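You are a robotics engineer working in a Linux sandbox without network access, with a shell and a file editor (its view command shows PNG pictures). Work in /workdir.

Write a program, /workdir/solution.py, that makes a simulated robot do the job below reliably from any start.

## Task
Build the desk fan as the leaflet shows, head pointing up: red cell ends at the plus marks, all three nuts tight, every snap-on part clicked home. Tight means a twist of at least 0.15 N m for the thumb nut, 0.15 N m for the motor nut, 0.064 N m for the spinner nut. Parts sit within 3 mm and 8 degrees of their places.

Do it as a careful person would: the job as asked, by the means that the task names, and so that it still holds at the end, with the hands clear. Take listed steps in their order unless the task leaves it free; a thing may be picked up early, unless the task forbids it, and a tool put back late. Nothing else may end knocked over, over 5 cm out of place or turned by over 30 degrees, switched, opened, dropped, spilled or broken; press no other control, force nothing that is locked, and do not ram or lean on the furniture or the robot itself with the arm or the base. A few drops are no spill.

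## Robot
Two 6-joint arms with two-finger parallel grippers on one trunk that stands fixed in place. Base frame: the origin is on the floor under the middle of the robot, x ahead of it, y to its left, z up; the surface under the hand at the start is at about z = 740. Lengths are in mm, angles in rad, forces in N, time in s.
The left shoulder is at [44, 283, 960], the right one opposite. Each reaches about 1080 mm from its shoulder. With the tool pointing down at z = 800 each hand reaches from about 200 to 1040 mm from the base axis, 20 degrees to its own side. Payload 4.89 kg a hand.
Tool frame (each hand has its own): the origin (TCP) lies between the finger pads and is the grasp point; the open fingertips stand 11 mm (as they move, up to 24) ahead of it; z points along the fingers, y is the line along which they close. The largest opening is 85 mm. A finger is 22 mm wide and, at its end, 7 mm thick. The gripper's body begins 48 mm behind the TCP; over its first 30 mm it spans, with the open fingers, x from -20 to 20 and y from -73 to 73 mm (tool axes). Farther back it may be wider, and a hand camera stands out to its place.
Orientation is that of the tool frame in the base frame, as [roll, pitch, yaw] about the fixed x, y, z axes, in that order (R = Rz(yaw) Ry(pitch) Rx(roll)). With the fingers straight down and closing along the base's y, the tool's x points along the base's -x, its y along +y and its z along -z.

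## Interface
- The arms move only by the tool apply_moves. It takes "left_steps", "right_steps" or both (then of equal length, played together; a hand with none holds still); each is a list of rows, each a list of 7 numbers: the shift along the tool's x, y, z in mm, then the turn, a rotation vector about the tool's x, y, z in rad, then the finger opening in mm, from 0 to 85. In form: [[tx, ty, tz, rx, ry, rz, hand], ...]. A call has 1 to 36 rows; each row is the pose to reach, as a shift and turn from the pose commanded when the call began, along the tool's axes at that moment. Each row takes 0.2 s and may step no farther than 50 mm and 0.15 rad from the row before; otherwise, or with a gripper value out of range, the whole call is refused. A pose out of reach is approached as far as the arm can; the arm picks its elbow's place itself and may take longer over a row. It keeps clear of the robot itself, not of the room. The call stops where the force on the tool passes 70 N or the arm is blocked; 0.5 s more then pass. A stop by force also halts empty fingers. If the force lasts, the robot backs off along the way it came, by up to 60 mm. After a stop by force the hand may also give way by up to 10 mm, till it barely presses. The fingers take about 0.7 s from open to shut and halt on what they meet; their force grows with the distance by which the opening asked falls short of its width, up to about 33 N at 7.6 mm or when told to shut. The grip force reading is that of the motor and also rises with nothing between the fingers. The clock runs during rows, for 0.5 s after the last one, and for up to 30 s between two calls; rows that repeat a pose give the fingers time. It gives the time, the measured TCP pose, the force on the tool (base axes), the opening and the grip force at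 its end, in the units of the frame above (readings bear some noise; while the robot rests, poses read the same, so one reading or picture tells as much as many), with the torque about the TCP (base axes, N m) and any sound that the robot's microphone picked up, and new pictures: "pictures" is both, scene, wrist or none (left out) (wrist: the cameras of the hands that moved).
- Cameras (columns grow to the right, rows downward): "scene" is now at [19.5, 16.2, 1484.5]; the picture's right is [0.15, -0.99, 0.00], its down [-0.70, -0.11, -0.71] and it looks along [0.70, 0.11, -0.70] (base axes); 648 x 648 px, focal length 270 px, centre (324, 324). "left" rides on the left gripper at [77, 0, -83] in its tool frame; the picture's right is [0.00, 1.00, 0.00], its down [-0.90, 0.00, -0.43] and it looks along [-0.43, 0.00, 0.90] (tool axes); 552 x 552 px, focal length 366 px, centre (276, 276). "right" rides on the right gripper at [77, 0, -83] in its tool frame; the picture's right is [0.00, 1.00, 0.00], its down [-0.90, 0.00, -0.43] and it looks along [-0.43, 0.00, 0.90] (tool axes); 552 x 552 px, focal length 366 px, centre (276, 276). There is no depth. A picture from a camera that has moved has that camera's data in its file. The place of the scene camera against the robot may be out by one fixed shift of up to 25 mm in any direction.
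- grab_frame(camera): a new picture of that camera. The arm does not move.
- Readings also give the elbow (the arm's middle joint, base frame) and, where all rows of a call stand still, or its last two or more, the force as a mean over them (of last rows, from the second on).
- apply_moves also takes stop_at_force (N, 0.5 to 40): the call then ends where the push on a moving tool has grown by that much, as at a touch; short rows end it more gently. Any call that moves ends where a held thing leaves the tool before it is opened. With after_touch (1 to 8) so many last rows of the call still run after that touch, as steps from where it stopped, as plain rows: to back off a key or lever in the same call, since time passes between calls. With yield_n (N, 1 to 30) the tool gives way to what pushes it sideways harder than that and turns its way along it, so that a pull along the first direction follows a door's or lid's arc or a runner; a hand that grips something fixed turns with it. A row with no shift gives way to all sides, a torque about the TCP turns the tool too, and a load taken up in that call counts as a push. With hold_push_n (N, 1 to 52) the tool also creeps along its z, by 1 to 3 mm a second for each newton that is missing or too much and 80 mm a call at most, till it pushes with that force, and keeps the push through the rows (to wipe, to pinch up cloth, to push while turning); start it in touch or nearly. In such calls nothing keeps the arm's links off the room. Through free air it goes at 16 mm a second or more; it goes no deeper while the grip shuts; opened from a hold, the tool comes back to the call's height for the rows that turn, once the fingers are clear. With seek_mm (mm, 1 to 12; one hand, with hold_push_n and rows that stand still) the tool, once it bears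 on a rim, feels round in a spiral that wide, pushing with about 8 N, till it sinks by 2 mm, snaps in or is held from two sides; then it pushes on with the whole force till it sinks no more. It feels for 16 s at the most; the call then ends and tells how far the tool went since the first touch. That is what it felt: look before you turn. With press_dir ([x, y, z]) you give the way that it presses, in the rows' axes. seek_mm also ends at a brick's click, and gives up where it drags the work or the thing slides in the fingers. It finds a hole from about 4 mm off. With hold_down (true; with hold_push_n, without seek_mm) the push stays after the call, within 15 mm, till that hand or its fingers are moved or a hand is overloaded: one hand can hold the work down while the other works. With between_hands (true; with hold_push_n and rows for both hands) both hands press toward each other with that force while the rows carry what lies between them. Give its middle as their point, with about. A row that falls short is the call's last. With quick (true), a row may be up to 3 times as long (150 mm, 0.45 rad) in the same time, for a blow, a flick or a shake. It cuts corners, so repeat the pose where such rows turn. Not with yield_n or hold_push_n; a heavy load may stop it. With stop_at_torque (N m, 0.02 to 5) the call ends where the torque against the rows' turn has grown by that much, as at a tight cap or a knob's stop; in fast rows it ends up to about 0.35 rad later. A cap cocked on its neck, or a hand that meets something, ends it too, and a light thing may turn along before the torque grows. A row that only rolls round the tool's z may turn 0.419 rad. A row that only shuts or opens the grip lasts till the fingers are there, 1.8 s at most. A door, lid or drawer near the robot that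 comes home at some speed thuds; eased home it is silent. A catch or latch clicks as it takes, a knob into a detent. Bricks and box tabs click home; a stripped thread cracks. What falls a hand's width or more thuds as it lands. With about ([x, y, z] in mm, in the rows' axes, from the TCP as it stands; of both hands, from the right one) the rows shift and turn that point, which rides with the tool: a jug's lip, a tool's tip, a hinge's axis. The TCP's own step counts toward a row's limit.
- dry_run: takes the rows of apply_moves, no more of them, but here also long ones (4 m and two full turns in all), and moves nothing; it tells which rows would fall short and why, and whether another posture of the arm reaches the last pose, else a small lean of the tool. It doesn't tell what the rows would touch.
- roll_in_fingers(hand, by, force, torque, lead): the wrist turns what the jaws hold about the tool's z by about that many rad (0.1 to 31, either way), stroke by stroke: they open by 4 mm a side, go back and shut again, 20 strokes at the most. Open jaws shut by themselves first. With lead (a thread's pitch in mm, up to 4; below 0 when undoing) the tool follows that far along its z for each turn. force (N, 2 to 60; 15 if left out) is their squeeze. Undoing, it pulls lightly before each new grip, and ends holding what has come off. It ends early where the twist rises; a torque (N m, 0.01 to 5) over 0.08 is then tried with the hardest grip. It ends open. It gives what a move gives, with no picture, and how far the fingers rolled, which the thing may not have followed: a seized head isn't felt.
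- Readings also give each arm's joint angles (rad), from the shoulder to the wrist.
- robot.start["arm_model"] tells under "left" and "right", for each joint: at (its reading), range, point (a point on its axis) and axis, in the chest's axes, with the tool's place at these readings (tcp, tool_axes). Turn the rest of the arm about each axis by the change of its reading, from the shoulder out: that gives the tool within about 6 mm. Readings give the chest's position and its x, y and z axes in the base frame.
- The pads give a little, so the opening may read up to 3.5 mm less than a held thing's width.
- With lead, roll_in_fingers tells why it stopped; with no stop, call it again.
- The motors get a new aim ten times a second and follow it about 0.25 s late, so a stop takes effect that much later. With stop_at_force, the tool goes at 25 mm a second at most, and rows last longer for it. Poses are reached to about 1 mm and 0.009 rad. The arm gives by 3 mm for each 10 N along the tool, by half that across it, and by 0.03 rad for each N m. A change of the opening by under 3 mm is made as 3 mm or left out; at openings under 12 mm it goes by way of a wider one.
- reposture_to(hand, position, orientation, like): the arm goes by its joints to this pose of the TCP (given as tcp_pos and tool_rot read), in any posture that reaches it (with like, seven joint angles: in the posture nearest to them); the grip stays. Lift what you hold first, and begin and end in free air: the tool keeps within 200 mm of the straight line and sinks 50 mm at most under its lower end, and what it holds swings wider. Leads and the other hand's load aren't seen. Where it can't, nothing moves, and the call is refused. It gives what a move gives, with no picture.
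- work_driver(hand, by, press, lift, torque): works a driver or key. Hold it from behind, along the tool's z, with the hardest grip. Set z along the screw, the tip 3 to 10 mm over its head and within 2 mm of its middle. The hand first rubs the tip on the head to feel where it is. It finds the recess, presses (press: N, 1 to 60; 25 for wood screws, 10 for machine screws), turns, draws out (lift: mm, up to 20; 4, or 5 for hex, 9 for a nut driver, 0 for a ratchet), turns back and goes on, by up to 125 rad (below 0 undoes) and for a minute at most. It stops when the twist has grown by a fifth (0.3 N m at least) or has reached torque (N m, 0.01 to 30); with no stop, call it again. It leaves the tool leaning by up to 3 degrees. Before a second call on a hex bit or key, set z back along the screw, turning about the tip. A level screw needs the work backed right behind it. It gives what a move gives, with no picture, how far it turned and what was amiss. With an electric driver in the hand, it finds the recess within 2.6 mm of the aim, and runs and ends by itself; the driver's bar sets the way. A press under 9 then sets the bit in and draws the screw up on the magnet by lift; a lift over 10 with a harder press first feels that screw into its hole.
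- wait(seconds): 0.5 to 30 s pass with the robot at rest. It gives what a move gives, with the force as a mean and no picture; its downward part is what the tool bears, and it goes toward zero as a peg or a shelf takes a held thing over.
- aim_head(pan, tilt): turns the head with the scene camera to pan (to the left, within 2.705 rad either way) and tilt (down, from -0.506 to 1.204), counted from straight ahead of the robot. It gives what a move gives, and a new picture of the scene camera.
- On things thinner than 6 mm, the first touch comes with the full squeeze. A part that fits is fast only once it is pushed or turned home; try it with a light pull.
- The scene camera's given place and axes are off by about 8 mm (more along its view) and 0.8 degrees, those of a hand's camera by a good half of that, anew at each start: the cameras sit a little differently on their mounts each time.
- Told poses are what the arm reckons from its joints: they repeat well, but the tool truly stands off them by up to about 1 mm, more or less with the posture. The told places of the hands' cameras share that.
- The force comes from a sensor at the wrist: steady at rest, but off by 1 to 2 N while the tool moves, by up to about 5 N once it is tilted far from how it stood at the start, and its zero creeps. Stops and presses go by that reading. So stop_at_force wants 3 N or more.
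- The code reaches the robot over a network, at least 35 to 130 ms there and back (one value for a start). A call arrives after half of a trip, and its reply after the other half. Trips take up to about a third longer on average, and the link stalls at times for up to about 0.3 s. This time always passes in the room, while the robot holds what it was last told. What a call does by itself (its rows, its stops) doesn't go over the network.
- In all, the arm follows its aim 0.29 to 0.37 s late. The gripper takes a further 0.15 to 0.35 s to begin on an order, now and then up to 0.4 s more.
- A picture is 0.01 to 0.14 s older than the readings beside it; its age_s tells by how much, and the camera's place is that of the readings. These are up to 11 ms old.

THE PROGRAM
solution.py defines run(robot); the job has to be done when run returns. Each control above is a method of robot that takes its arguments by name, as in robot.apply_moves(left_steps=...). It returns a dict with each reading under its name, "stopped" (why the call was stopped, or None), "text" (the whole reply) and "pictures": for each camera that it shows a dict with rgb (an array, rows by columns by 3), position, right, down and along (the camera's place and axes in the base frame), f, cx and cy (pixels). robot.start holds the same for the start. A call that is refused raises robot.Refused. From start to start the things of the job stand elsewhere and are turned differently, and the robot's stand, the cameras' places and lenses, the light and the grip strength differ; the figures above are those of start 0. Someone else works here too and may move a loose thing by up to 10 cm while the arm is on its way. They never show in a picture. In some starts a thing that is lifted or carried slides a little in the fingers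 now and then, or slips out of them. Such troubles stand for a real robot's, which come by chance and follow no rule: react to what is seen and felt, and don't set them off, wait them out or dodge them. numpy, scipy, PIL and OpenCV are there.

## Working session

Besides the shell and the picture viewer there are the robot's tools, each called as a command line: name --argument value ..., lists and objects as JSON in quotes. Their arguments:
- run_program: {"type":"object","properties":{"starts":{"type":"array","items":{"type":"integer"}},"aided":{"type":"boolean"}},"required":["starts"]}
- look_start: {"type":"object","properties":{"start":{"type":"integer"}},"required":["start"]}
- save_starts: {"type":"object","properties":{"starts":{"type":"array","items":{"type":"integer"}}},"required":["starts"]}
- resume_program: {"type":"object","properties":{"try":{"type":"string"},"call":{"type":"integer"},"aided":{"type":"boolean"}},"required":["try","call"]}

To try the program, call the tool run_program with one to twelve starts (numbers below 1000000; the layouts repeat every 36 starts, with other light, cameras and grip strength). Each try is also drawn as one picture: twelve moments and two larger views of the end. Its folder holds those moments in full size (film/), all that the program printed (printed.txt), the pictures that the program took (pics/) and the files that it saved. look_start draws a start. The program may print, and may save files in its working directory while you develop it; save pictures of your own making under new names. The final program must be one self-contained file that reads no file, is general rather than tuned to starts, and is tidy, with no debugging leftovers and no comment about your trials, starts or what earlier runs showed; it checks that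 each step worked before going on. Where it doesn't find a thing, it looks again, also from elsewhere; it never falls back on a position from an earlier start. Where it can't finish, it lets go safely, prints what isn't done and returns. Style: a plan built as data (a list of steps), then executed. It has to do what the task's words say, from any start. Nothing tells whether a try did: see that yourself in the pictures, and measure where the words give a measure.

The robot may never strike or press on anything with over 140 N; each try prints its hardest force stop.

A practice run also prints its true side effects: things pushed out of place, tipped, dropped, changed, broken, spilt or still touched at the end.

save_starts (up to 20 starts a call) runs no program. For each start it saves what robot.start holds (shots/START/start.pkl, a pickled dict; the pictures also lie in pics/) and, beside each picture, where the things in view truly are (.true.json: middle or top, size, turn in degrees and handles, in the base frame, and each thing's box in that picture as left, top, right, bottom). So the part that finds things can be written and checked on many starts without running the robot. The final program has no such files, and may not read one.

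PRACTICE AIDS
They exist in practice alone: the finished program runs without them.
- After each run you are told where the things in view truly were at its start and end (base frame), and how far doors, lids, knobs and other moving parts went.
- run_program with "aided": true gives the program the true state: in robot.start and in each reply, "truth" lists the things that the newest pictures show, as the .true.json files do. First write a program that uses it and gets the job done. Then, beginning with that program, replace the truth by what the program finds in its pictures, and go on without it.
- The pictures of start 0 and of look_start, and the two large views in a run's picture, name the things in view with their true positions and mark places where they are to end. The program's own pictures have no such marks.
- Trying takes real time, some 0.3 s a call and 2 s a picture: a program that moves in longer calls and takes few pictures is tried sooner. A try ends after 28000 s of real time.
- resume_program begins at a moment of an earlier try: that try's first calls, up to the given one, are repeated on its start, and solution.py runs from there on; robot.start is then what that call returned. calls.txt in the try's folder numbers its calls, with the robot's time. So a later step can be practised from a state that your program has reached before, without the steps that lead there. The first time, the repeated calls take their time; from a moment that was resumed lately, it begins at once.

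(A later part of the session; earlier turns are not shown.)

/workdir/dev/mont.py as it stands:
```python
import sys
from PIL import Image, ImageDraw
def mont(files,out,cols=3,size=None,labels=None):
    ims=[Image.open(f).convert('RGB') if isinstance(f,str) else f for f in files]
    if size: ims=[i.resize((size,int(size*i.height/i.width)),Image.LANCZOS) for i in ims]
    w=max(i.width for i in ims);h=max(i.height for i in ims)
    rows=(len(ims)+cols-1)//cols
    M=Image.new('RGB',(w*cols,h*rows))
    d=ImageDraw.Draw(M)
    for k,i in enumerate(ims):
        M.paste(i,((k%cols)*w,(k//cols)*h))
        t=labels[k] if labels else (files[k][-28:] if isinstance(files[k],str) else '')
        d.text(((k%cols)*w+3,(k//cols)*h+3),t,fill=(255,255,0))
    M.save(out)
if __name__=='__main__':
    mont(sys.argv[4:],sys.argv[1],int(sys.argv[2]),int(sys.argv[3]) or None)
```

```bash
cd /workdir && cat src/c_fit.py src/d_arm.py
```

```text
# --------------------------------------------------------------------------- fitting shapes to pictures

def ramp(value, zero, one):
    return np.clip((value - zero) / (one - zero), 0, 1)


class View:
    """One picture of a hand's camera, with the places of the camera and the tool."""

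    def __init__(self, picture, tool, opening, correction, held=None):
        self.rgb, self.f = np.asarray(picture["rgb"], np.uint8), float(picture["f"])
        self.centre = np.array([picture["cx"], picture["cy"]], float) - 0.5
        axes = np.array([picture["right"], picture["down"], picture["along"]], float).T
        self.told = frame(picture["position"], Rotation.from_matrix(axes).as_matrix())
        self.tool, self.opening, self.correction = tool, opening, correction
        self.riders = [(finger_shape(opening), np.eye(4))] + ([held] if held else [])
        self.cache = {}

    @property
    def pose(self):
        return self.told @ self.correction

    @property
    def eye(self):
        return self.pose[:3, 3]

    def from_tool(self, riders=1):
        """The same picture, placed in the tool frame."""
        view = copy.copy(self)
        view.told, view.tool, view.riders = inv(self.tool) @ self.told, np.eye(4), self.riders[:riders]
        return view

    def project(self, points):
        q = apply(inv(self.pose), points)
        return self.centre + self.f * q[..., :2] / np.maximum(q[..., 2:], 1.0)

    def shows(self, points, blockers=(), border=6):
        """Which points lie in the picture and not behind the fingers, their load or a blocker."""
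        pixels = self.project(points)
        seen = (pixels > border).all(1) & (pixels < np.array(self.rgb.shape[1::-1]) - 1 - border).all(1)
        for shape, pose, grow in [(s, self.tool @ p, 1.2) for s, p in self.riders] + [(*b, -0.2) for b in blockers]:
            back = inv(pose)
            seen[seen] = ~shape.hides(apply(back, points[seen]), apply(back, self.eye), grow)
        return seen

    def cached(self, name, make):
        if name not in self.cache:
            self.cache[name] = make()
        return self.cache[name]

    @property
    def smooth(self):
        """The picture with its dark tones lifted and its grain smoothed, in hundredths of a grey level."""
        def make():
            lifted = (25500 * ((np.arange(256) + 12) / 267) ** 0.75).astype(np.uint16)
            return cv2.GaussianBlur(lifted[self.rgb], (0, 0), 0.7)
        return self.cached("smooth", make)

    @property
    def edge_maps(self):
        """For eight directions, how clear an edge across that direction lies at or beside each pixel (0 to 255)."""
        def make():
            gx, gy = (cv2.Sobel(self.smooth, cv2.CV_32F, *d, scale=1 / 800) for d in ((1, 0), (0, 1)))
            xx, xy, yy = (cv2.blur((a * b).sum(2), (3, 3)) for a, b in ((gx, gx), (gx, gy), (gy, gy)))
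            maps = []
            for a in np.arange(8) * math.pi / 8:
                power = np.sqrt(np.maximum((xx - yy) * math.cos(2 * a) + 2 * xy * math.sin(2 * a), 0))
                power = power * (power ** 2 / (xx + yy + 1e-3))
                maps.append(cv2.GaussianBlur(255 * power / (power + 6), (0, 0), 0.6).astype(np.uint8))
            return np.array(maps)
        return self.cached("edges", make)

    @property
    def colours(self):
        """How much every other pixel is of each colour (0 to 255), judged against the table's own."""
        def make():
            log = np.log(cv2.GaussianBlur(self.rgb, (0, 0), 0.9)[::2, ::2].astype(np.float32) + 8)
            u, v, light = log[..., 0] - log[..., 1], log[..., 2] - log[..., 1], log[..., 1]
            teal = (u + v < -0.25) & (u < -0.2) & (np.abs(v) < 0.2)
            table = [np.median(c[teal]) for c in (u, v, light)] if teal.mean() > 0.03 else (-0.39, -0.02, 4.9)
            u, v, light = u - table[0], v - table[1], light - table[2]
            plain, tinted = ramp(np.abs(v), 0.14, 0.08), ramp(u, 0.14, 0.28)
            violet, bright = tinted * ramp(v, 0.06, 0.12), tinted * plain * ramp(light, -0.4, -0.15)
            maps = dict(table=ramp(u, 0.22, 0.12) * ramp(np.abs(v), 0.2, 0.12), violet=violet, bright=bright,
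                        lilac=np.minimum(violet + 0.7 * bright * ramp(light, 0.25, 0.4), 1),
                        dark=tinted * plain * ramp(light, -0.15, -0.4), mesh=ramp(u, 0.03, 0.18) * plain,
                        green=ramp(u, 0.4, 0.25) * ramp(v, -0.12, -0.24), red=ramp(u, 0.55, 0.8),
                        gold=tinted * ramp(v, -0.1, -0.25), blue=ramp(u, 0.25, 0.1) * ramp(v, 0.15, 0.35),
                        dim=ramp(light, 0.0, -0.3))
            maps["laden"] = np.minimum(maps["dark"] + maps["green"] + maps["red"], 1)
            return {name: (255 * share).astype(np.uint8) for name, share in maps.items()}
        return self.cached("colours", make)

    @property
    def worth(self):
        """What every other pixel tells of the table: more where it looks down steeply, nothing behind a finger."""
        def make():
            rows, columns = self.rgb.shape[:2]
            pixels = np.stack(np.meshgrid(np.arange(4, columns, 8), np.arange(4, rows, 8)), -1)
            rays = np.c_[(pixels.reshape(-1, 2) - self.centre) / self.f, np.ones(pixels.size // 2)]
            rays = rays / np.linalg.norm(rays, axis=1, keepdims=True) @ self.pose[:3, :3].T
            worth = (self.shows(self.eye + 250 * rays) * np.maximum(-rays[:, 2], 0) ** 3).reshape(pixels.shape[:2])
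            worth[-5:] = 0
            worth = ndimage.minimum_filter(worth, 3, mode="nearest").astype(np.float32)
            return cv2.resize(worth, self.colours["table"].shape[::-1])
        return self.cached("worth", make)


def visible_edges(view, shape, pose, blockers):
    """The shape's edge points that the view shows, and the direction across each edge in the picture."""
    eye = apply(inv(pose), view.eye)
    points, tangents = shape.edges(eye)
    keep = ~shape.hides(points, eye, -0.25)
    keep[keep] = view.shows(apply(pose, points[keep]), blockers)
    points, tangents = points[keep], tangents[keep]
    along = view.project(apply(pose, points + 0.2 * tangents)) - view.project(apply(pose, points))
    length = np.linalg.norm(along, axis=1)
    keep = length > 0.03
    return points[keep], tangents[keep], along[keep][:, ::-1] * [-1, 1] / length[keep, None]


def edge_offsets(view, pixels, normals, reach):
    """How far along each normal the nearest clear edge lies, in pixels, and a weight for it."""
    steps = np.arange(-reach - 1, reach + 1.01, 0.25)
    across = pixels[:, None] + steps[:, None] * normals[:, None]
    profile = 0
    for side in (-1, 0, 1):
        at = (across + side * normals[:, None, ::-1] * [1, -1]).astype(np.float32)
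        profile = profile + cv2.remap(view.smooth, at[..., 0], at[..., 1], cv2.INTER_CUBIC) / 300
    slope, steps = np.linalg.norm(profile[:, 4:] - profile[:, :-4], axis=2), steps[2:-2]
    middle = slope[:, 1:-1]
    peak = (middle >= slope[:, :-2]) & (middle > slope[:, 2:]) & (middle > 4)
    merit = np.where(peak, np.sqrt(middle) * np.exp(-0.5 * (steps[1:-1] / (0.6 * reach)) ** 2), 0)
    row, k = np.arange(len(pixels)), merit.argmax(1) + 1
    a, b, c = slope[row, k - 1], slope[row, k], slope[row, k + 1]
    offset = steps[k] + 0.25 * np.clip(0.5 * (a - c) / np.minimum(a - 2 * b + c, -1e-6), -1, 1)
    return offset, np.where(merit.max(1) > 0, np.minimum(b / 20, 1), 0)


@dataclass
class Match:
    """Points of a shape's edges, paired with the edges that a view shows."""
    view: View
    points: np.ndarray
    normals: np.ndarray
    pixels: np.ndarray
    weights: np.ndarray

    def linear(self, pose):
        """The misses in pixels, and how they change with a step of the thing and of the camera."""
        world, camera = apply(pose, self.points), self.view.pose
        q = apply(inv(camera), world)
        miss = ((self.view.project(world) - self.pixels) * self.normals).sum(1)
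        pull = self.view.f / q[:, 2:] * np.c_[self.normals, -(self.normals * q[:, :2]).sum(1) / q[:, 2]]
        outer = pull @ camera[:3, :3].T
        return miss, np.c_[outer, np.cross(world - pose[:3, 3], outer)], -np.c_[pull, np.cross(q, pull)]


def match_edges(view, shape, pose, reach, blockers=()):
    points, _, normals = visible_edges(view, shape, pose, blockers)
    pixels = view.project(apply(pose, points))
    offset, weights = edge_offsets(view, pixels, normals, reach) if len(points) else (np.zeros(0), np.zeros(0))
    return Match(view, points, normals, pixels + offset[:, None] * normals, weights)


@dataclass
class Fit:
    pose: np.ndarray
    share: float        # of the edge points in sight, the share that lies on a clear edge
    count: int          # edge points in sight
    spread: np.ndarray  # how uncertain each of the six steps is


def refine(shape, pose, views, leeway, blockers=(), reaches=(4, 3, 2, 1.5, 1.5), expected=None):
    """Draws the shape onto the edges in the views. leeway: how far it may be off, in mm and rad."""
    expected = pose if expected is None else expected
    stiffness = np.diag(1 / np.maximum(leeway, 1e-5) ** 2)
    for reach in reaches:
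        matches = [match_edges(view, shape, pose, reach, blockers) for view in views]
        clear = np.concatenate([m.weights for m in matches])
        for _ in range(3):
            miss, slope, _ = (np.concatenate(part) for part in zip(*(m.linear(pose) for m in matches)))
            weight = clear / (1 + (miss / (0.25 * reach)) ** 2) * min(4, 200 / max(len(miss), 1))
            off = np.r_[pose[:3, 3] - expected[:3, 3], rotvec(pose[:3, :3] @ expected[:3, :3].T)]
            normal = slope.T @ (slope * weight[:, None]) + stiffness
            pose = nudged(pose, -np.linalg.solve(normal, slope.T @ (weight * miss) + stiffness @ off))
    share = float(np.mean((np.abs(miss) < 0.8) * np.minimum(2 * clear, 1))) if len(miss) else 0.0
    return Fit(pose, share, len(miss), np.sqrt(np.diag(np.linalg.inv(normal))))


def edge_scores(shape, poses, views, blockers=(), seen_at=None):
    """How well the shape's edges lie on the pictures' edges at each of these poses (0 to 1)."""
    total, count = np.zeros(len(poses)), 0
    for view in views:
        points, tangents, _ = visible_edges(view, shape, poses[len(poses) // 2] if seen_at is None else seen_at,
                                            blockers)
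        thin = max(1, len(points) // 130)
        points, tangents = points[::thin].astype(np.float32), tangents[::thin].astype(np.float32)
        for first in range(0, len(poses), 400):
            to_camera = (inv(view.pose) @ poses[first:first + 400]).astype(np.float32)
            turn = to_camera[:, :3, :3].transpose(0, 2, 1)
            q, t = points @ turn + to_camera[:, None, :3, 3], tangents @ turn
            flat = q[..., :2] / q[..., 2:]
            along = t[..., :2] - flat * t[..., 2:]
            direction = np.rint(np.arctan2(along[..., 0], -along[..., 1]) * (8 / math.pi)).astype(int) % 8
            pixel = np.clip(np.rint(view.centre + view.f * flat).astype(int), 0, np.array(view.rgb.shape[1::-1]) - 1)
            total[first:first + 400] += view.edge_maps[direction, pixel[..., 1], pixel[..., 0]].sum(1)
        count += len(points)
    return total / 255 / max(count, 1)


def ladder(half, step):
    n = int(math.ceil(half / step))
    return np.arange(-n, n + 1) * step


def pose_grid(pose, xs=(0,), ys=(0,), zs=(0,), turns=((0, 0, 0),)):
    """The pose under every pairing of these shifts and turns, along the outer frame's axes."""
    shifts = np.stack(np.meshgrid(xs, ys, zs), -1).reshape(-1, 3)
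    poses = np.repeat([nudged(pose, np.r_[0, 0, 0, t]) for t in turns], len(shifts), axis=0)
    poses[:, :3, 3] += np.tile(shifts, (len(turns), 1))
    return poses


def about_z(angles):
    return [(0, 0, a) for a in angles]


def search(shape, poses, views, leeway, blockers=(), tries=3, expected=None):
    """Refines the few best and distinct poses of a grid and gives the best fit."""
    scores, fits = edge_scores(shape, poses, views, blockers, expected), []
    size = np.linalg.norm(shape.edges(1e3 * UP)[0], axis=1).max()
    for _ in range(tries):
        start = poses[scores.argmax()]
        fits.append(refine(shape, start, views, leeway, blockers, (3, 2, 1.5, 1.5)))
        apart = np.abs((poses - start)[:, :3] * [size, size, size, 1]).max((1, 2))
        scores = np.where(apart < 1.6, -1, scores)
        if scores.max() < 0:
            break
    return max(fits, key=lambda fit: fit.share)


def camera_from_pads(view):
    """A first correction of the camera's place, from where the finger pads appear."""
    own, shape = view.from_tool(riders=0), pad_shape(view.opening)
    shifts = pose_grid(np.eye(4), ladder(12, 0.7), ladder(12, 0.7), ladder(24, 1.0))
    shifts[:, :3, 3] = shifts[:, :3, 3] @ own.pose[:3, :3].T
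    fit = search(shape, shifts, [own], [20, 20, 20, 0.015, 0.015, 0.015], tries=6)
    return inv(own.told) @ inv(fit.pose) @ own.pose, fit.share


def camera_from_turns(views, shape, poses):
    """The camera's correction that lets one still thing, found at these poses, and the pads agree in all views."""
    correction, pose = views[0].correction, poses[0]
    pads = [view.from_tool(riders=0) for view in views]
    for reach in (1.5, 2, 1.5, 1.5):
        matches = [match_edges(v, shape, p, reach) for v, p in zip(views, poses)]
        pad_matches = [match_edges(v, pad_shape(v.opening), np.eye(4), 2) for v in pads]
        for softness in (5, 1, 0.4, 0.4):
            normal, pull = np.diag([0, 0, 0, 1e5, 1e5, 0, 0, 0, 0, 0, 0, 0]) + 1e-6 * np.eye(12), np.zeros(12)
            for m, moves, weight in [(m, 1, 1.0) for m in matches] + [(m, 0, 0.5) for m in pad_matches]:
                miss, thing, camera = m.linear(pose if moves else np.eye(4))
                slope, weight = np.c_[thing * moves, camera], weight * m.weights / (1 + (miss / softness) ** 2)
                normal, pull = normal + slope.T @ (slope * weight[:, None]), pull + slope.T @ (weight * miss)
            step = -np.linalg.solve(normal, pull)
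            pose, correction = nudged(pose, step[:6]), correction @ frame(step[6:9], rot(step[9:]))
            for view in views + pads:
                view.correction = correction
        poses = [pose] * len(views)
    return correction, refine(shape, pose, views, np.full(6, 1e-5), reaches=(1.5,))



# --------------------------------------------------------------------------- arms

DOWN = frame(rotation=np.diag([-1.0, 1.0, -1.0]))   # fingers down, camera towards -x
STRETCH, ROLL = 808.0, 2.95                         # how far an arm may stretch and its wrist roll
HAND_BALLS = np.array([(0, 0, -5, 32), (0, 42, -62, 32), (0, -42, -62, 32), (78, 0, -100, 36), (-36, 0, -100, 32),
                       (0, 0, -100, 46), (0, 0, -145, 46), (0, 0, -190, 50)], float)


class Trouble(Exception):
    """Something did not go as it should."""


class Link:
    """The robot with its newest reply and the clicks that it has heard."""

    def __init__(self, robot):
        self.robot, self.reply, self.clicks = robot, robot.start, 0

    def call(self, control, **arguments):
        try:
            self.reply = getattr(self.robot, control)(**arguments)
        except self.robot.Refused as refusal:
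            raise Trouble(f"the robot refused a call: {refusal}") from refusal
        self.clicks += sum(line.count("snap") for line in self.reply["text"].splitlines() if line.startswith("heard"))
        return self.reply


@dataclass
class Posture:
    stretch: float      # from the shoulder to the first wrist joint
    roll: float         # of the last joint
    bones: np.ndarray   # elbow, end of the forearm, first wrist joint, wrist centre


class Arm:
    """One arm with its gripper and camera."""

    def __init__(self, link, name):
        self.link, self.name, self.side = link, name, 1 if name == "left" else -1
        self.shoulder = np.array([60.0, self.side * 420.0, 960.0])
        self.home = upright(380, self.side * 480, 1020) @ DOWN
        self.asked, self.correction = 85.0, np.eye(4)
        self.load, self.grip, self.width = None, None, 0.0   # the thing held, its pose in the tool frame, the opening

    def reading(self, what):
        return np.array(self.link.reply[f"{self.name}_{what}"], float)

    @property
    def pose(self):
        return frame(self.reading("tcp_pos"), Rotation.from_euler("xyz", self.reading("tool_rot")).as_matrix())

    @property
    def opening(self):
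        return max(float(self.reading("gripper_width")), 0.0)

    def posture(self, pose):
        axis = pose[:3, 2]
        wrist = pose[:3, 3] - 242 * axis
        x, y, _ = wrist - self.shoulder
        heading = math.atan2(y, x) + self.side * math.asin(min(1.0, 134 / math.hypot(x, y)))
        out = np.array([math.cos(heading), math.sin(heading), 0])
        across = cross(UP, out)
        ahead = unit(cross(axis, across))
        joint = wrist - 100 * ahead
        far, high = (joint - self.shoulder) @ out, joint[2] - self.shoulder[2]
        stretch = math.hypot(far, high)
        rise = math.atan2(high, far) + math.acos(min((425 ** 2 + stretch ** 2 - 392 ** 2) / (850 * stretch), 1))
        elbow = self.shoulder + 425 * (math.cos(rise) * out + math.sin(rise) * UP)
        roll = math.atan2(cross(ahead, pose[:3, 0]) @ axis, -ahead @ pose[:3, 0])
        return Posture(stretch, roll, np.array([elbow, joint + self.side * 127 * across, joint, wrist]))

    def balls(self, pose):
        """Centres and radii of balls that enclose the forearm, the wrist and the hand."""
        bones = self.posture(pose).bones
        centres = np.vstack([np.linspace(a, b, n) for a, b, n in zip(bones, bones[1:], (8, 3, 3))])
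        return np.vstack([centres, apply(pose, HAND_BALLS[:, :3])]), np.r_[np.full(len(centres), 58), HAND_BALLS[:, 3]]

    def strain(self, pose):
        """How awkward the pose is; infinite if the arm can't reach it and a little above it."""
        posture = self.posture(raised(pose, 25))
        if posture.stretch > STRETCH or abs(posture.roll) > ROLL:
            return math.inf
        return (posture.roll / ROLL) ** 4 + 2 * max(0, (posture.stretch - 760) / (STRETCH - 760)) ** 2

    def facing(self, point):
        """The tool pointing down at the point, its wrist in the middle of its range."""
        pose = upright(*point) @ DOWN
        return pose @ turned(z=self.posture(pose).roll)

    def within_reach(self, pose):
        """The pose, drawn level towards the shoulder as far as need be."""
        for _ in range(6):
            excess = self.posture(pose).stretch - STRETCH - 3
            if excess <= 0:
                break
            pose = shifted(pose, (excess + 0.5) * unit((self.shoulder - pose[:3, 3]) * [1, 1, 0]))
        return pose

    def path(self, start, goal, step=45.0, bulge=0.0):
        """Poses along a line, bent towards the robot by the bulge; the wrist rolls the way that stays in range."""
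        normal = cross(start[:3, 2], goal[:3, 2])
        swing = normal / max(np.linalg.norm(normal), 1e-9) * math.acos(np.clip(start[:3, 2] @ goal[:3, 2], -1, 1))
        twist = rotvec((rot(swing) @ start[:3, :3]).T @ goal[:3, :3])[2]

        def at(t):
            return frame(start[:3, 3] + t * (goal[:3, 3] - start[:3, 3]) - [bulge * math.sin(math.pi * t), 0, 0],
                         rot(t * swing) @ start[:3, :3] @ rot((0, 0, t * twist)))

        end = np.unwrap([self.posture(at(t)).roll for t in np.linspace(0, 1, 7)])[-1]
        twist += end - wrap(end)
        rows = max(1, math.ceil(max((gap(start, goal)[0] + math.pi * bulge) / step,
                                    math.hypot(np.linalg.norm(swing), twist) / 0.135)))
        return [self.within_reach(at(k / rows)) for k in range(1, rows + 1)]

    def send(self, rows, **options):
        """One call with these shifts and turns; tells why it was stopped, if it was."""
        steps = [[*map(float, row), self.asked] for row in rows]
        stopped = self.link.call("apply_moves", **{f"{self.name}_steps": steps}, **options)["stopped"]
        if self.load and stopped and not options:
            self.link.call("wait", seconds=1.0)
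        if self.load and self.opening < self.width - 3.5:
            thing, self.load = self.load, None
            thing.pose = self.pose @ self.grip
            raise Trouble(f"the {thing.kind.name} slipped out of the fingers")
        return stopped

    def follow(self, poses, **options):
        """Runs through the poses; tells why it was stopped, if it was."""
        while poses:
            back, rows = inv(self.pose), []
            for pose in poses[:36]:
                step = back @ pose
                if rows and np.linalg.norm(rotvec(step)) > 2.8:
                    break
                rows.append([*step[:3, 3], *rotvec(step)])
            poses = poses[len(rows):]
            stopped = self.send(rows, **options)
            if stopped:
                return stopped
        return None

    def run_through(self, poses):
        """A move through free air."""
        stopped = self.follow(poses + poses[-1:])
        if stopped:
            raise Trouble(f"the {self.name} arm was stopped: {stopped}")

    def move(self, goal, step=45.0):
        self.run_through(self.path(self.pose, goal, step))

    def rise(self, by):
        self.move(self.within_reach(raised(self.pose, by)), 20.0)

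    def descend(self, goal, step=4.0, force=4.0):
        """Goes straight down the line over the goal, slowly, to the goal or a touch; tells whether it touched."""
        height = self.pose[2, 3] - goal[2, 3]
        heights = np.linspace(height, 0, max(1, math.ceil(abs(height) / step)) + 1)[1:]
        return bool(self.follow([self.within_reach(raised(goal, h)) for h in heights], stop_at_force=force))

    def stand(self, rows=2, **options):
        return self.send([[0] * 6] * rows, **options)

    def press(self, force, rows=7, **options):
        """Pushes straight down. The arm gives more along the tool than across it, so it is aimed to make up for that."""
        down = -self.pose[2, :3]
        return self.stand(rows, hold_push_n=force, press_dir=list(map(float, unit(down * [1, 1, 2]))), **options)

    def roll(self, by, step, **options):
        """Rolls the tool about its own axis; tells why it was stopped, if it was."""
        angles = np.linspace(0, by, math.ceil(abs(by) / step) + 1)[1:]
        return self.send([[0, 0, 0, 0, 0, angle] for angle in angles], **options)

    def fingers(self, opening):
        self.asked = float(np.clip(opening, 0, 85))
        self.stand()
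        return self.opening

    def view(self):
        picture = self.link.robot.grab_frame(camera=self.name)["pictures"][self.name]
        held = (self.load.kind.shape, self.grip) if self.load else None
        return View(picture, self.pose, self.opening, self.correction, held)
```

```bash
cd /workdir && cat src/e_kinds.py src/g_room.py
```

```text
# --------------------------------------------------------------------------- the things of the job

LEANS = (0, 0.17, -0.17, 0.35, -0.35, 0.52, -0.52, 0.68, -0.68)
ANY_YAW = tuple(np.arange(24) * TURN / 24)
FLATS, CROSS = (0, math.pi), (math.pi / 2, -math.pi / 2)


@dataclass
class Grip:
    """A way to hold a thing, in its own frame."""
    width: float                    # of what the fingers close on
    tips: float                     # height of the fingertips
    yaws: tuple = ANY_YAW           # the tool's turn about the thing's z
    offsets: tuple = (0,)           # of the pads' middle, across the line along which they close
    fitting: bool = True            # False: good only for moving the thing on the table

    def pose(self, yaw, offset, lean):
        """The tool's pose. It leans about the line along which the fingers close."""
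        corner = 6.5 * abs(math.sin(lean)) - 4.5 * (1 - math.cos(lean))
        return (turned(z=yaw) @ frame((offset, 0, self.tips + corner + 4 * math.cos(lean))) @ turned(y=-lean) @ DOWN
                @ frame((0, 0, 4 - tip_of(self.width))))


@dataclass(eq=False)
class Kind:
    name: str
    shape: Shape
    colour: str                     # of its upper faces
    period: float                   # the turn after which it looks the same; 0 if it is round
    grips: tuple = ()
    marks: tuple = ()               # telling points with their colours
    count: int = 1
    rests: tuple = (0.0,)           # heights over the table at which it may lie

    @cached_property
    def bounds(self):
        """Radius and height."""
        points = self.shape.edges(np.array([1e3, 0, 0]))[0]
        return np.hypot(points[:, 0], points[:, 1]).max(), points[:, 2].max()

    @property
    def radius(self):
        return self.bounds[0]

    @property
    def height(self):
        return self.bounds[1]

    def turns(self, step):
        """Turns about z that cover all its looks and move its rim by about this many mm each."""
        return np.linspace(0, self.period, max(1, math.ceil(self.period * self.radius / step)), endpoint=False)

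    def leeway(self, shift, height, tilt):
        return [shift, shift, height, tilt, tilt, 0.2 if self.period else 0]

    @cached_property
    def probes(self):
        """Groups of points with the colour that each should show: on the thing, around it and its marks."""
        if not self.colour:
            return [[mark for mark in self.marks if (mark[1] == "table") == around] for around in (False, True)]
        step = max(1.5, self.radius / 22)
        axis, levels = ladder(self.radius + 8, step), np.arange(0.5, self.height + 1, 2.0)
        grid = np.stack(np.meshgrid(axis, axis, levels, indexing="ij"), -1)
        solid = np.array([self.shape.distance(row.reshape(-1, 3)) < 0.6 for row in grid]).reshape(grid.shape[:3])
        tops, foot = (solid * (levels + 1)).max(2), solid.any(2)
        inside = ndimage.distance_transform_edt(foot) * step > 2
        away, nearest = ndimage.distance_transform_edt(~ndimage.binary_fill_holes(foot), return_indices=True)
        outside, tops, groups = np.abs(away * step - 5.5) < 0.7 * step, tops[tuple(nearest)], []
        for where, colour, count in ((inside, self.colour, 36), (outside, "table", 24)):
            cells = np.random.default_rng(0).permutation(np.argwhere(where))[:count]
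            groups.append([((axis[i], axis[j], tops[i, j]), colour) for i, j in cells])
        return groups + ([list(self.marks)] if self.marks else [])


def ring(r, z, colour, n=8):
    return tuple(((r * math.cos(a), r * math.sin(a), z), colour) for a in np.arange(n) * TURN / n)


LEAFLET_MARKS = (tuple(((5, y, 8), "bright") for y in range(-204, 205, 24))
                 + tuple(((-7, y, 0), "table") for y in range(-200, 201, 40))
                 + tuple(((x, y, 0), "table") for x in (4, 12, 20) for y in (-222, 222)))

LEAFLET = Kind("leaflet", leaflet_shape(), None, TURN, marks=LEAFLET_MARKS)
TRAY = Kind("cell holder", tray_shape(), "laden", TURN)
BASE = Kind("base", base_shape(), "lilac", TURN, marks=(((37, 24, 6), "red"), ((-37, 24, 6), "red")))
BALLAST = Kind("ballast", ballast_shape(), "bright", 0, (Grip(32, 9),))
CELL = Kind("cell", cell_shape(), "green", TURN,
            (Grip(18.2, 7.2, FLATS, (-21, 21)), Grip(18.2, 4, FLATS, fitting=False), Grip(64.6, 6, CROSS, fitting=False)),
            marks=(((28, 0, 17), "red"),), count=2, rests=(0.0, 4.0, 8.0))
BOARD = Kind("speed board", board_shape(), None, TURN, (Grip(6, 12.5),),
             marks=(((-15, 1, 6), "bright"), ((-15, 5, 6), "bright"), *ring(5.5, 11, "blue", 6), *ring(28, 0, "table")))
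DECK = Kind("deck", deck_shape(), "lilac", TURN, (Grip(43.8, 7.7),), marks=(((0, -43, 6), "dim"),))
KNOB = Kind("speed knob", knob_shape(), "bright", TURN, (Grip(24, 3),))
YOKE = Kind("yoke", yoke_shape(), "violet", math.pi, (Grip(29.6, 0.8, FLATS, (26, -26)),))
THUMB_NUT = Kind("thumb nut", thumb_nut_shape(), "dark", 0, (Grip(29.6, 7),))
MOTOR_GUARD = Kind("motor guard", motor_guard_shape(), "mesh", math.pi, (Grip(39.6, 12),))
CAP = Kind("pivot cap", cap_shape(), "bright", math.pi,
           (Grip(41.2, 9.5, FLATS), Grip(15.5, 8, CROSS, fitting=False)), count=2)
MOTOR = Kind("motor", motor_shape(), "bright", math.pi, (Grip(24, 22.5, FLATS), Grip(32, 18, CROSS, fitting=False)))
MOTOR_NUT = Kind("motor nut", motor_nut_shape(), "dark", 0, (Grip(49, 5),))
ROTOR = Kind("rotor", rotor_shape(), "violet", TURN / 5, (Grip(28, 15),))
SPINNER_NUT = Kind("spinner nut", spinner_nut_shape(), "bright", 0, (Grip(25.4, 4),))
DOMED_GUARD = Kind("domed guard", domed_guard_shape(), "mesh", math.pi, (Grip(36.8, 30),))
PIN = Kind("push pin", pin_shape(), "dark", 0, (Grip(13, 12.5, offsets=(0, 4.5, -4.5)),),
           count=2, rests=(0.0, 8.5))
PLUG = Kind("hub plug", plug_shape(), None, 0, (Grip(38.2, 9),),
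            marks=(*ring(6, 17, "gold"), *ring(14.5, 17, "violet"), *ring(25, 17, "table")))

KINDS = (LEAFLET, TRAY, BASE, DECK, YOKE, MOTOR_GUARD, DOMED_GUARD, ROTOR, CELL, MOTOR_NUT, PLUG, BOARD, MOTOR,
         BALLAST, THUMB_NUT, CAP, SPINNER_NUT, KNOB, PIN)


@dataclass(eq=False)
class Thing:
    kind: Kind
    pose: np.ndarray
    fitted: bool = False            # it is part of the fan by now
    fast: bool = False              # it has clicked home

    @property
    def solid(self):
        return self.kind.shape, self.pose

    @property
    def position(self):
        return self.pose[:3, 3]

    def distance(self, points):
        return self.kind.shape.distance(apply(inv(self.pose), points))

    def excludes(self, kind, places):
        """At which of these places a thing of that kind has no room beside this one."""
        if self.kind is TRAY and kind is CELL:
            return np.zeros(len(places), bool)
        if self.kind in (LEAFLET, TRAY, YOKE, CELL, CAP, BOARD):
            return self.distance(places + 4 * UP) < 1
        core = min(self.kind.radius, 0.6 * self.kind.radius + 10)
        return np.linalg.norm((places - self.position)[:, :2], axis=1) < core + 0.3 * kind.radius


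# --------------------------------------------------------------------------- room to move, and ways to take hold

def crowding(clearance):
    return 8 / (clearance + 1.2) - 0.6 if clearance > -0.6 else math.inf


def arms_apart(a, b):
    """The room between two sets of balls."""
    return (np.linalg.norm(a[0][:, None] - b[0], axis=2) - a[1][:, None] - b[1]).min()


@dataclass
class Choice:
    """Which arm holds a thing how, and where it sets it down."""
    cost: float
    arm: Arm
    thing: Thing
    width: float
    hold: np.ndarray        # the tool's pose in the thing's frame
    opening: float          # of the fingers on their way to the thing
    place: np.ndarray
    parting: float          # their opening when they let go


class Bench:
    """The things on the table, and the room that they leave."""

    def __init__(self, arms):
        self.arms, self.things = arms, []
        self.places, self.inland = np.zeros((0, 2)), np.zeros(0)    # places on the table, and how far from its edge

    def other(self, arm):
        return self.arms[arm is self.arms[0]]

    def first(self, kind):
        return next(thing for thing in self.things if thing.kind is kind)

    def around(self, thing):
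        """The solids that may hide some of the thing."""
        return [other.solid for other in self.standing()
                if other is not thing and gap(other.pose, thing.pose)[0] < other.kind.radius + thing.kind.radius + 90]

    def standing(self):
        return [thing for thing in self.things if all(thing is not arm.load for arm in self.arms)]

    def clearance(self, shape, pose, but=None, enough=12.0):
        """How far the shape at this pose is from the things, up to what is enough."""
        (low, high), back, best = shape.extent, inv(pose), enough
        middle, size = apply(pose, (low + high) / 2), np.linalg.norm(high - low) / 2 + enough
        for thing in self.standing():
            if thing is not but and math.dist(thing.position[:2], middle[:2]) < size + 1.3 * thing.kind.radius:
                points = apply(back @ thing.pose, thing.kind.shape.cloud)
                points = points[((points > low - best) & (points < high + best)).all(1)]
                best = min(best, shape.distance(points).min(initial=best))
        return best

    def arm_clearance(self, arm, pose, other_pose):
        """How far the arm is from the other arm and from the leaflet."""
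        centres, radii = arm.balls(pose)
        limbs = slice(-len(HAND_BALLS))
        return min([arms_apart((centres, radii), self.other(arm).balls(other_pose))]
                   + [(t.distance(centres[limbs]) - radii[limbs]).min() for t in self.things if t.kind is LEAFLET])

    def route(self, arm, goal):
        """The lowest way up, across and down on which the hand and its load keep clear of everything."""
        start, other_pose = arm.pose, self.other(arm).pose
        solids = [(shape, np.eye(4)) for opening in {round(arm.opening), round(arm.width if arm.load else arm.asked)}
                  for shape in hand_shapes(opening)] + ([(arm.load.kind.shape, arm.grip)] if arm.load else [])

        def clear(pose, margin):
            return (all(self.clearance(shape, pose @ local, None, margin) >= margin for shape, local in solids)
                    and self.arm_clearance(arm, pose, other_pose) >= margin - 15)

        low = max(start[2, 3], goal[2, 3])
        for margin, height, bulge in product((20, 10, 4), np.arange(low, max(low + 1, 1070), 22), (0, 120)):
            a, b = (arm.within_reach(raised(pose, height - pose[2, 3])) for pose in (start, goal))
            if all(clear(pose, margin) for pose in arm.path(a, b, 18, bulge)):
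                return arm.path(start, a) + arm.path(a, b, 45, bulge) + (arm.path(b, goal) if height > goal[2, 3] else [])
        raise Trouble(f"the {arm.name} arm has no clear way")

    def ease(self, arm, pose, width, spreads, but):
        """The cost of taking hold or letting go at this pose, and the best opening for it."""
        strain = arm.strain(pose)
        if strain == math.inf or self.arm_clearance(arm, pose, self.other(arm).home) < 10:
            return math.inf, width
        strain += crowding(self.clearance(hand_shapes(round(width))[0], pose, but)) / 2
        best = math.inf, width
        for spread in spreads:
            if strain + 14 / spread < best[0]:
                cost = sum(crowding(self.clearance(shape, pose, but)) for shape in hand_shapes(round(width + spread)))
                best = min(best, (strain + cost + 14 / spread, width + spread))
        return best

    def choose(self, things, places, leans=LEANS, fitting=True, limit=math.inf):
        """The easiest way to bring one of the things to one of the places, if there is one within the limit."""
        options, best, known = [], None, {}
        for arm, thing in product(self.arms, things):
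            for grip in (grip for grip in thing.kind.grips if grip.fitting or not fitting):
                for yaw, offset, lean in product(grip.yaws, grip.offsets, leans):
                    hold = grip.pose(yaw, offset, lean)
                    own = 5 * abs(lean) + 0.1 * (abs(offset) - min(map(abs, grip.offsets)))
                    options.append((own + arm.strain(thing.pose @ hold), own, arm, thing, grip.width, hold))
        for least, own, arm, thing, width, hold in sorted(options, key=lambda option: option[0]):
            if least + 2.3 >= limit:
                break
            ends = []
            for place in places:
                key = arm, thing, width, (np.round(place @ hold, 2) + 0.0).tobytes()
                if key not in known:
                    known[key] = self.ease(arm, place @ hold, width, (11, 7, 4), thing)
                ends.append((*known[key], place))
            end, parting, place = min(ends, key=lambda e: e[0])
            if least + end + 0.9 < limit and self.holds_clear(thing.kind, width, hold):
                begin, opening = self.ease(arm, thing.pose @ hold, width, (15, 10, 6), thing)
                if own + begin + end < limit:
                    limit = own + begin + end
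                    best = Choice(limit, arm, thing, width, hold, opening, place, parting)
        return best

    @staticmethod
    def holds_clear(kind, width, hold):
        """Whether only the pads meet the thing in this hold."""
        points = apply(inv(hold), kind.shape.cloud)
        return all(hand_shapes(round(width + spread))[1].distance(points).min() > 0.8 for spread in (0, 15))

    def spare_places(self, thing, arm):
        """Poses on free stretches of the table, well within the arm's reach, at which the thing could be set down."""
        points = [apply(t.pose, t.kind.shape.cloud[::3])[:, :2] for t in self.standing() if t is not thing]
        room = np.minimum(cKDTree(np.vstack(points)).query(self.places)[0], self.inland + 25) - thing.kind.radius
        reach = np.linalg.norm(self.places - arm.shoulder[:2], axis=1)
        way = np.linalg.norm(self.places - thing.position[:2], axis=1)
        merit = np.minimum(room, 65) - 0.5 * np.maximum(reach - 800, 0) - 0.5 * np.maximum(450 - reach, 0) - 0.02 * way
        merit[(room < 12) | (way < 40)] = -math.inf
        poses = []
        while len(poses) < 24 and merit.max(initial=-math.inf) > -math.inf:
            spot = self.places[merit.argmax()]
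            merit[np.linalg.norm(self.places - spot, axis=1) < 150] = -math.inf
            poses += [upright(*spot, TABLE_Z, yaw_of(thing.pose) + yaw) for yaw in ANY_YAW[::3]]
        return poses
```

```bash
cd /workdir && cat src/f_find.py; cat dev/dv.py; cat dev/t2.py
```

```text
# --------------------------------------------------------------------------- finding things on the table

class Chart:
    """The colours that some views show over a stretch of the table, as maps seen from above."""
    STEP = 2.5

    def __init__(self, views, low, high):
        self.views, self.low = views, np.array(low, float)
        self.size = tuple(int(n) for n in (np.array(high) - low) / self.STEP)
        self.layers, self.worths = {}, {}

    def warp(self, view, picture, level):
        plane = np.array([[self.STEP, 0, self.low[0]], [0, self.STEP, self.low[1]], [0, 0, TABLE_Z + level], [0, 0, 1]])
        lens = np.array([[view.f, 0, view.centre[0]], [0, view.f, view.centre[1]], [0, 0, 2]])
        return cv2.warpPerspective(picture, lens @ (inv(view.pose) @ plane)[:3], self.size,
                                   flags=cv2.INTER_LINEAR | cv2.WARP_INVERSE_MAP)

    def layer(self, colour, height):
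        """Where this colour is at this height. Bare table needs to show in one view only."""
        level = 6 * round(height / 6)
        if (colour, level) not in self.layers:
            if colour == "table":
                shares = (self.warp(v, v.colours[colour] * (v.worth > 0.1), level) for v in self.views)
                layer = reduce(np.maximum, shares)
            else:
                if level not in self.worths:
                    self.worths[level] = (sum(self.warp(v, v.worth, level) for v in self.views) + 0.02).astype("f2")
                layer = sum(self.warp(v, v.colours[colour] * v.worth, level) for v in self.views) / self.worths[level]
            self.layers[colour, level] = np.pad(layer.astype(np.uint8), 92)
        return self.layers[colour, level]

    @cached_property
    def bench(self):
        """The places that lie well within the table's edges."""
        labels, _ = ndimage.label(ndimage.binary_opening(self.layer("table", 0)[92:-92, 92:-92] > 128, iterations=3))
        mask = np.zeros(labels.shape, np.uint8)
        if labels.any():
            largest = (labels == np.bincount(labels[labels > 0]).argmax()).astype(np.uint8)
            cv2.fillConvexPoly(mask, cv2.convexHull(cv2.findNonZero(largest)), 1)
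        return cv2.erode(mask, np.ones((9, 9), np.uint8))

    def likeness(self, kind):
        """For each place, how well the kind's colours fit there (0 to 1), and the turn at which they do."""
        columns, rows = self.size
        best, turns = np.zeros((rows, columns), np.float32), np.zeros((rows, columns), np.float32)
        for yaw in kind.turns(7):
            score, turn = np.ones((rows, columns), np.float32), rot((0, 0, yaw))
            for floor, group in zip((0.0, 0.3, 0.4), kind.probes):
                total = np.zeros((rows, columns), np.uint16)
                for point, colour in group:
                    i, j = np.rint((turn @ point)[:2] / self.STEP).astype(int) + 92
                    total += self.layer(colour, point[2])[j:j + rows, i:i + columns]
                score *= np.float32(floor) + total * np.float32((1 - floor) / 255 / len(group))
            turns[score > best] = yaw
            np.maximum(best, score, out=best)
        return best * self.bench, turns

    def proposals(self, kind, taken):
        """Poses of the kind that are clear of the things taken, the likeliest first."""
        score, turns = self.likeness(kind)
        j, i = np.nonzero(score > 0.1)
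        places = np.c_[self.low + self.STEP * np.c_[i, j], np.full(len(i), TABLE_Z)]
        for thing in taken:
            score[j, i] *= ~thing.excludes(kind, places)
        floor = max(0.1, 0.25 * score.max())
        for _ in range(60):
            j, i = np.unravel_index(score.argmax(), score.shape)
            if score[j, i] < floor:
                return
            yield upright(*(self.low + self.STEP * np.array([i, j])), TABLE_Z, turns[j, i])
            cv2.circle(score, (int(i), int(j)), int(max(0.6 * kind.radius, 10) / self.STEP), 0, -1)


def clashes(thing, other):
    """Whether two things would take up the same room."""
    small, large = sorted((thing, other), key=lambda t: t.kind.radius)
    return bool(large.excludes(small.kind, small.position[None])[0])


def nearest_views(views, pose, kind, most=3):
    """The views that show the place best."""
    ring = apply(pose, [(x * kind.radius, y * kind.radius, 10) for x, y in ((0, 0), (1, 0), (-1, 0), (0, 1), (0, -1))])
    merits = [v.shows(ring).mean() ** 2 / np.linalg.norm(v.eye - ring[0]) ** 2 for v in views]
    return [views[k] for k in np.argsort(merits)[::-1][:most] if merits[k] > 0]


def colour_match(kind, pose, views, blockers):
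    """How well the colours on the thing and of its marks agree with the views (0 to 1)."""
    match = 1.0
    for floor, group in zip((0.0, 0.4), kind.probes[::2]):
        points, shares = apply(pose, [point for point, _ in group]), []
        for view in views:
            pixels = np.rint(view.project(points) / 2).astype(int)
            shares += [view.colours[colour][y, x] / 255
                       for (x, y), (_, colour), seen in zip(pixels, group, view.shows(points, blockers)) if seen]
        match *= floor + (1 - floor) * (np.mean(shares) if shares else 0.5)
    return match


def merit_of(kind, fit, views, blockers):
    return fit.share * min(1, fit.count / 25) * (0.25 + 0.75 * colour_match(kind, fit.pose, views, blockers))


def best_turn(kind, fit, views, blockers):
    """Tries the thing at all its turns, going by the edges that tell them apart."""
    pixel = min(np.linalg.norm(view.eye - fit.pose[:3, 3]) / view.f for view in views)
    yaws, near = kind.turns(1.2 * pixel), ladder(0.7, 0.7)
    poses = pose_grid(fit.pose, near, near, turns=about_z(yaws))
    scores = edge_scores(kind.shape.telling, poses, views, blockers, fit.pose).reshape(len(yaws), -1).max(1)
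    peaks = np.flatnonzero(scores == ndimage.maximum_filter1d(scores, 9, mode="wrap"))
    starts = [*yaws[peaks[np.argsort(-scores[peaks])[:3]]], 0, kind.period / 2]
    fits = [refine(kind.shape, fit.pose @ turned(z=yaw), views, kind.leeway(5, 0.5, 0.003), blockers, (3, 2, 1.5, 1.5))
            for yaw in starts]
    return max(fits, key=lambda f: merit_of(kind, f, views, blockers)
               * (0.5 + refine(kind.shape.telling, f.pose, views, np.zeros(6), blockers, (1.5,)).share))


def sloping_cell(fit, views, blockers):
    """A cell may lie with one end on its holder."""
    slopes, near = [fit.pose[:3, 1] * a for a in ladder(0.24, 0.04)], ladder(3, 1)
    other = search(CELL.shape, pose_grid(fit.pose, near, near, ladder(4, 1), slopes), views, CELL.leeway(5, 4, 0.15),
                   blockers, 2)
    lying = upright(*apply(other.pose, (0, 0, 9)), yaw_of(other.pose)) @ turned(y=-math.asin(other.pose[2, 0]))
    other.pose = lying @ frame((0, 0, -9))
    return other if other.share > fit.share + 0.1 else fit


def settle(kind, pose, views, blockers, span):
    """Fits a thing that lies on the table within the span of this pose, at any turn; gives the fit and its merit."""
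    pixel = min(np.linalg.norm(view.eye - pose[:3, 3]) / view.f for view in views)
    pose, leeway = upright(*pose[:2, 3], TABLE_Z, yaw_of(pose)), kind.leeway(5, 0.5, 0.003)
    wobble = ladder(8 / kind.radius, 2 * pixel / kind.radius) if kind.period else [0]
    shifts = ladder(span, 1.6 * pixel)
    fits = [search(kind.shape, pose_grid(pose @ turned(z=flip), shifts, shifts, [rest], about_z(wobble)), views,
                   leeway, blockers, 2) for rest, flip in product(kind.rests, FLATS[:1 + (kind is TRAY)])]
    fit = max(fits, key=lambda f: f.share - 0.1 * (f.pose[2, 3] > TABLE_Z + 2.5))
    if kind.period and fit.share > 0.2 and kind is not LEAFLET:
        fit = best_turn(kind, fit, views, blockers)
    if kind is CELL and len(views) > 1:
        fit = sloping_cell(fit, views, blockers)
    return fit, merit_of(kind, fit, views, blockers)


def choose(offers, wanted, known):
    """The best offers that are wanted and clash with nothing, with their merits."""
    chosen = {}
    for merit, thing in sorted(offers, key=lambda offer: -offer[0]):
        missing = wanted.count(thing.kind) - sum(other.kind is thing.kind for other in chosen)
        if merit > 0.3 and missing and not any(clashes(thing, other) for other in [*known, *chosen]):
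            chosen[thing] = merit
            thing.merit = merit; thing.rivals = [(round(m, 2), t.kind.name) for m, t in offers if t is not thing and (t.kind is thing.kind or gap(t.pose, thing.pose)[0] < 15) and m > .2]  # DEV
    return chosen


def pins_on(tray, views):
    """Likely poses of a pin that stands on the holder, where its colour does not tell."""
    near, shifts = nearest_views(views, tray.pose, TRAY), ladder(56, 1.0)
    poses = pose_grid(tray.pose, shifts, shifts, [PIN.rests[1]])
    scores = edge_scores(PIN.shape, poses, near, seen_at=shifted(tray.pose, 9 * UP))
    for _ in range(3 if near else 0):
        best = poses[scores.argmax()]
        scores[np.linalg.norm(poses[:, :3, 3] - best[:3, 3], axis=1) < 9] = 0
        yield best


def find_things(views, wanted, known, low, high):
    """Looks for things of the wanted kinds between the two corners, large ones first; gives those found."""
    chart, found = Chart(views, low, high), []
    for least, most in ((50, math.inf), (10, 50), (0, 10)):
        taken, offers, chosen = known + found, [], {}
        sources = {k: chart.proposals(k, taken) for k in dict.fromkeys(wanted) if least < k.radius <= most}
        if PIN in sources:
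            sources[PIN] = chain(islice(sources[PIN], 6), *(pins_on(t, views) for t in taken if t.kind is TRAY),
                                 sources[PIN])
        for attempt in range(4):
            sure = [thing for thing, merit in chosen.items() if merit > 0.55]
            for kind, source in sources.items():
                lacking = wanted.count(kind) - sum(thing.kind is kind for thing in sure)
                free = (pose for pose in source if not any(clashes(Thing(kind, pose), t) for t in sure))
                doubtful = [thing.pose for thing in chosen if thing.kind is kind and thing not in sure]
                for pose in [*islice(free, lacking and lacking + (1 if least == 50 else 2)), *doubtful * (attempt == 1)]:
                    near = nearest_views(views, pose, kind)
                    if near:
                        blockers = [t.solid for t in taken if gap(t.pose, pose)[0] < 150 + t.kind.radius]
                        fit, merit = settle(kind, pose, near, blockers, 6 + min(kind.radius, 90) / 20)
                        offers.append((merit, Thing(kind, fit.pose)))
            chosen = choose(offers, wanted, taken)
        found += chosen
    return found
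import sys,pickle; sys.path.insert(0,'/workdir/dev')
from fan import *
from PIL import Image, ImageDraw
from mont import mont
np.set_printoptions(precision=2, suppress=True, linewidth=170)
def mk(d):
    t=d['told']; p=dict(rgb=d['rgb'],f=d['f'],cx=d['centre'][0]+.5,cy=d['centre'][1]+.5,right=t[:3,0],down=t[:3,1],along=t[:3,2],position=t[:3,3])
    return View(p,d['tool'],d['opening'],d['correction'])
def load(path): return [(t,mk(d)) for t,d in pickle.load(open(path,'rb'))]
def survey(n): return [v for t,v in load(f'/workdir/runs/009_start{n}/views.pkl')]
CAM={'left':frame([-0.98,-.33,7],rot([-6.5e-3,1.5e-3,13.3e-3])),'right':frame([.9,.5,13.7],rot([5.5e-3,-7.5e-3,1.1e-3]))}
def shots(r):
    from xb import MOUNT
    out=[]
    for i,p in enumerate(pickle.load(open(f'/workdir/runs/{r}_start3/shots.pkl','rb'))):
        h=p.get('hand','left' if i<33 else 'right'); v=View(p,np.eye(4),p['widths'][h] if 'widths' in p else 85,CAM[h]); v.tool=v.told@inv(MOUNT); out.append((p['name'],v))
    return out
def P(T): return f'({T[0,3]:.1f},{T[1,3]:.1f},{T[2,3]:.1f}) yaw {math.degrees(yaw_of(T)):.1f} tilt {math.degrees(tilt_of(T)):.1f}'
def overlay(view,items,S=2,gamma=1):
    im=Image.fromarray((255*(view.rgb/255.)**gamma).astype(np.uint8)).resize((552*S,552*S),Image.LANCZOS); d=ImageDraw.Draw(im)
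    for shape,pose,col in items:
        pts,_,_=visible_edges(view,shape,pose,[])
        for u,v in (view.project(apply(pose,pts))+.5)*S: d.ellipse([u-1,v-1,u+1,v+1],fill=col)
    return im
def ortho(v,pose,z,half,res=.2,gamma=1):
    g=np.arange(-half,half,res); X,Y=np.meshgrid(g,-g); px=v.project(apply(pose,np.stack([X,Y,0*X+z],-1))).astype(np.float32)
    im=Image.fromarray((255*(cv2.remap(v.rgb,px[...,0],px[...,1],cv2.INTER_CUBIC)/255.)**gamma).astype(np.uint8)); d=ImageDraw.Draw(im)
    for k in range(-int(half//10)*10,int(half),10):
        u=(k+half)/res; d.line([u,0,u,8],fill='yellow'); d.text((u+2,8),str(k),fill='yellow'); w=(half-k)/res; d.line([0,w,8,w],fill='yellow'); d.text((10,w-5),str(k),fill='yellow')
    return im
import sys,time; sys.path.insert(0,'/workdir/dev')
from dv import *
cv2.setNumThreads(1)
TT=pickle.load(open('/workdir/dev/truth9.pkl','rb'))
NAME={'base':'round fan base','ballast':'steel ballast','cell':'long cell','deck':'base deck','yoke':'fan yoke','motor':'large motor','rotor':'large rotor','push pin':'guard rivet'}
for n in map(int,sys.argv[1:]):
    V=survey(n); t0=time.process_time(); wanted=[k for k in KINDS for _ in range(k.count)]
    F=find_things(V,wanted,[],(390,-640),(1220,820)); print('start',n,len(F),'of',len(wanted),f'{time.process_time()-t0:.1f}s', [k.name for k in KINDS if sum(t.kind is k for t in F)<k.count])
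    for t in F:
        c=[x for x in TT[n] if x['name']==NAME.get(t.kind.name,t.kind.name)]; e=''; bad=False
        if len(c)==t.kind.count:
            x=min(c,key=lambda x:np.linalg.norm(x['centre'][:2]-t.position[:2])); d=t.position-[*x['centre'][:2],x['foot_top_z'][0]]
            dy=math.degrees(wrap(yaw_of(t.pose)-math.radians(x['yaw']),t.kind.period)) if t.kind.period else 0; e=f'err {d} {dy:.0f}'; bad=np.linalg.norm(d)>(6 if t.kind is ROTOR else 4) or abs(dy)>6
        rv=sorted(t.rivals)[::-1]; rv=[r for r in rv if r[1]!=t.kind.name][:2]
        if bad or t.merit<.5 or (rv and rv[0][0]>t.merit-.15) or len(sys.argv)==2: print(f'  {"BAD" if bad else "   "} {t.kind.name:12}',P(t.pose),f'{t.merit:.2f}',e,[(float(a),b) for a,b in rv])
    pickle.dump([(t.kind.name,t.pose) for t in F],open(f'/workdir/dev/found{n}.pkl','wb'))
```

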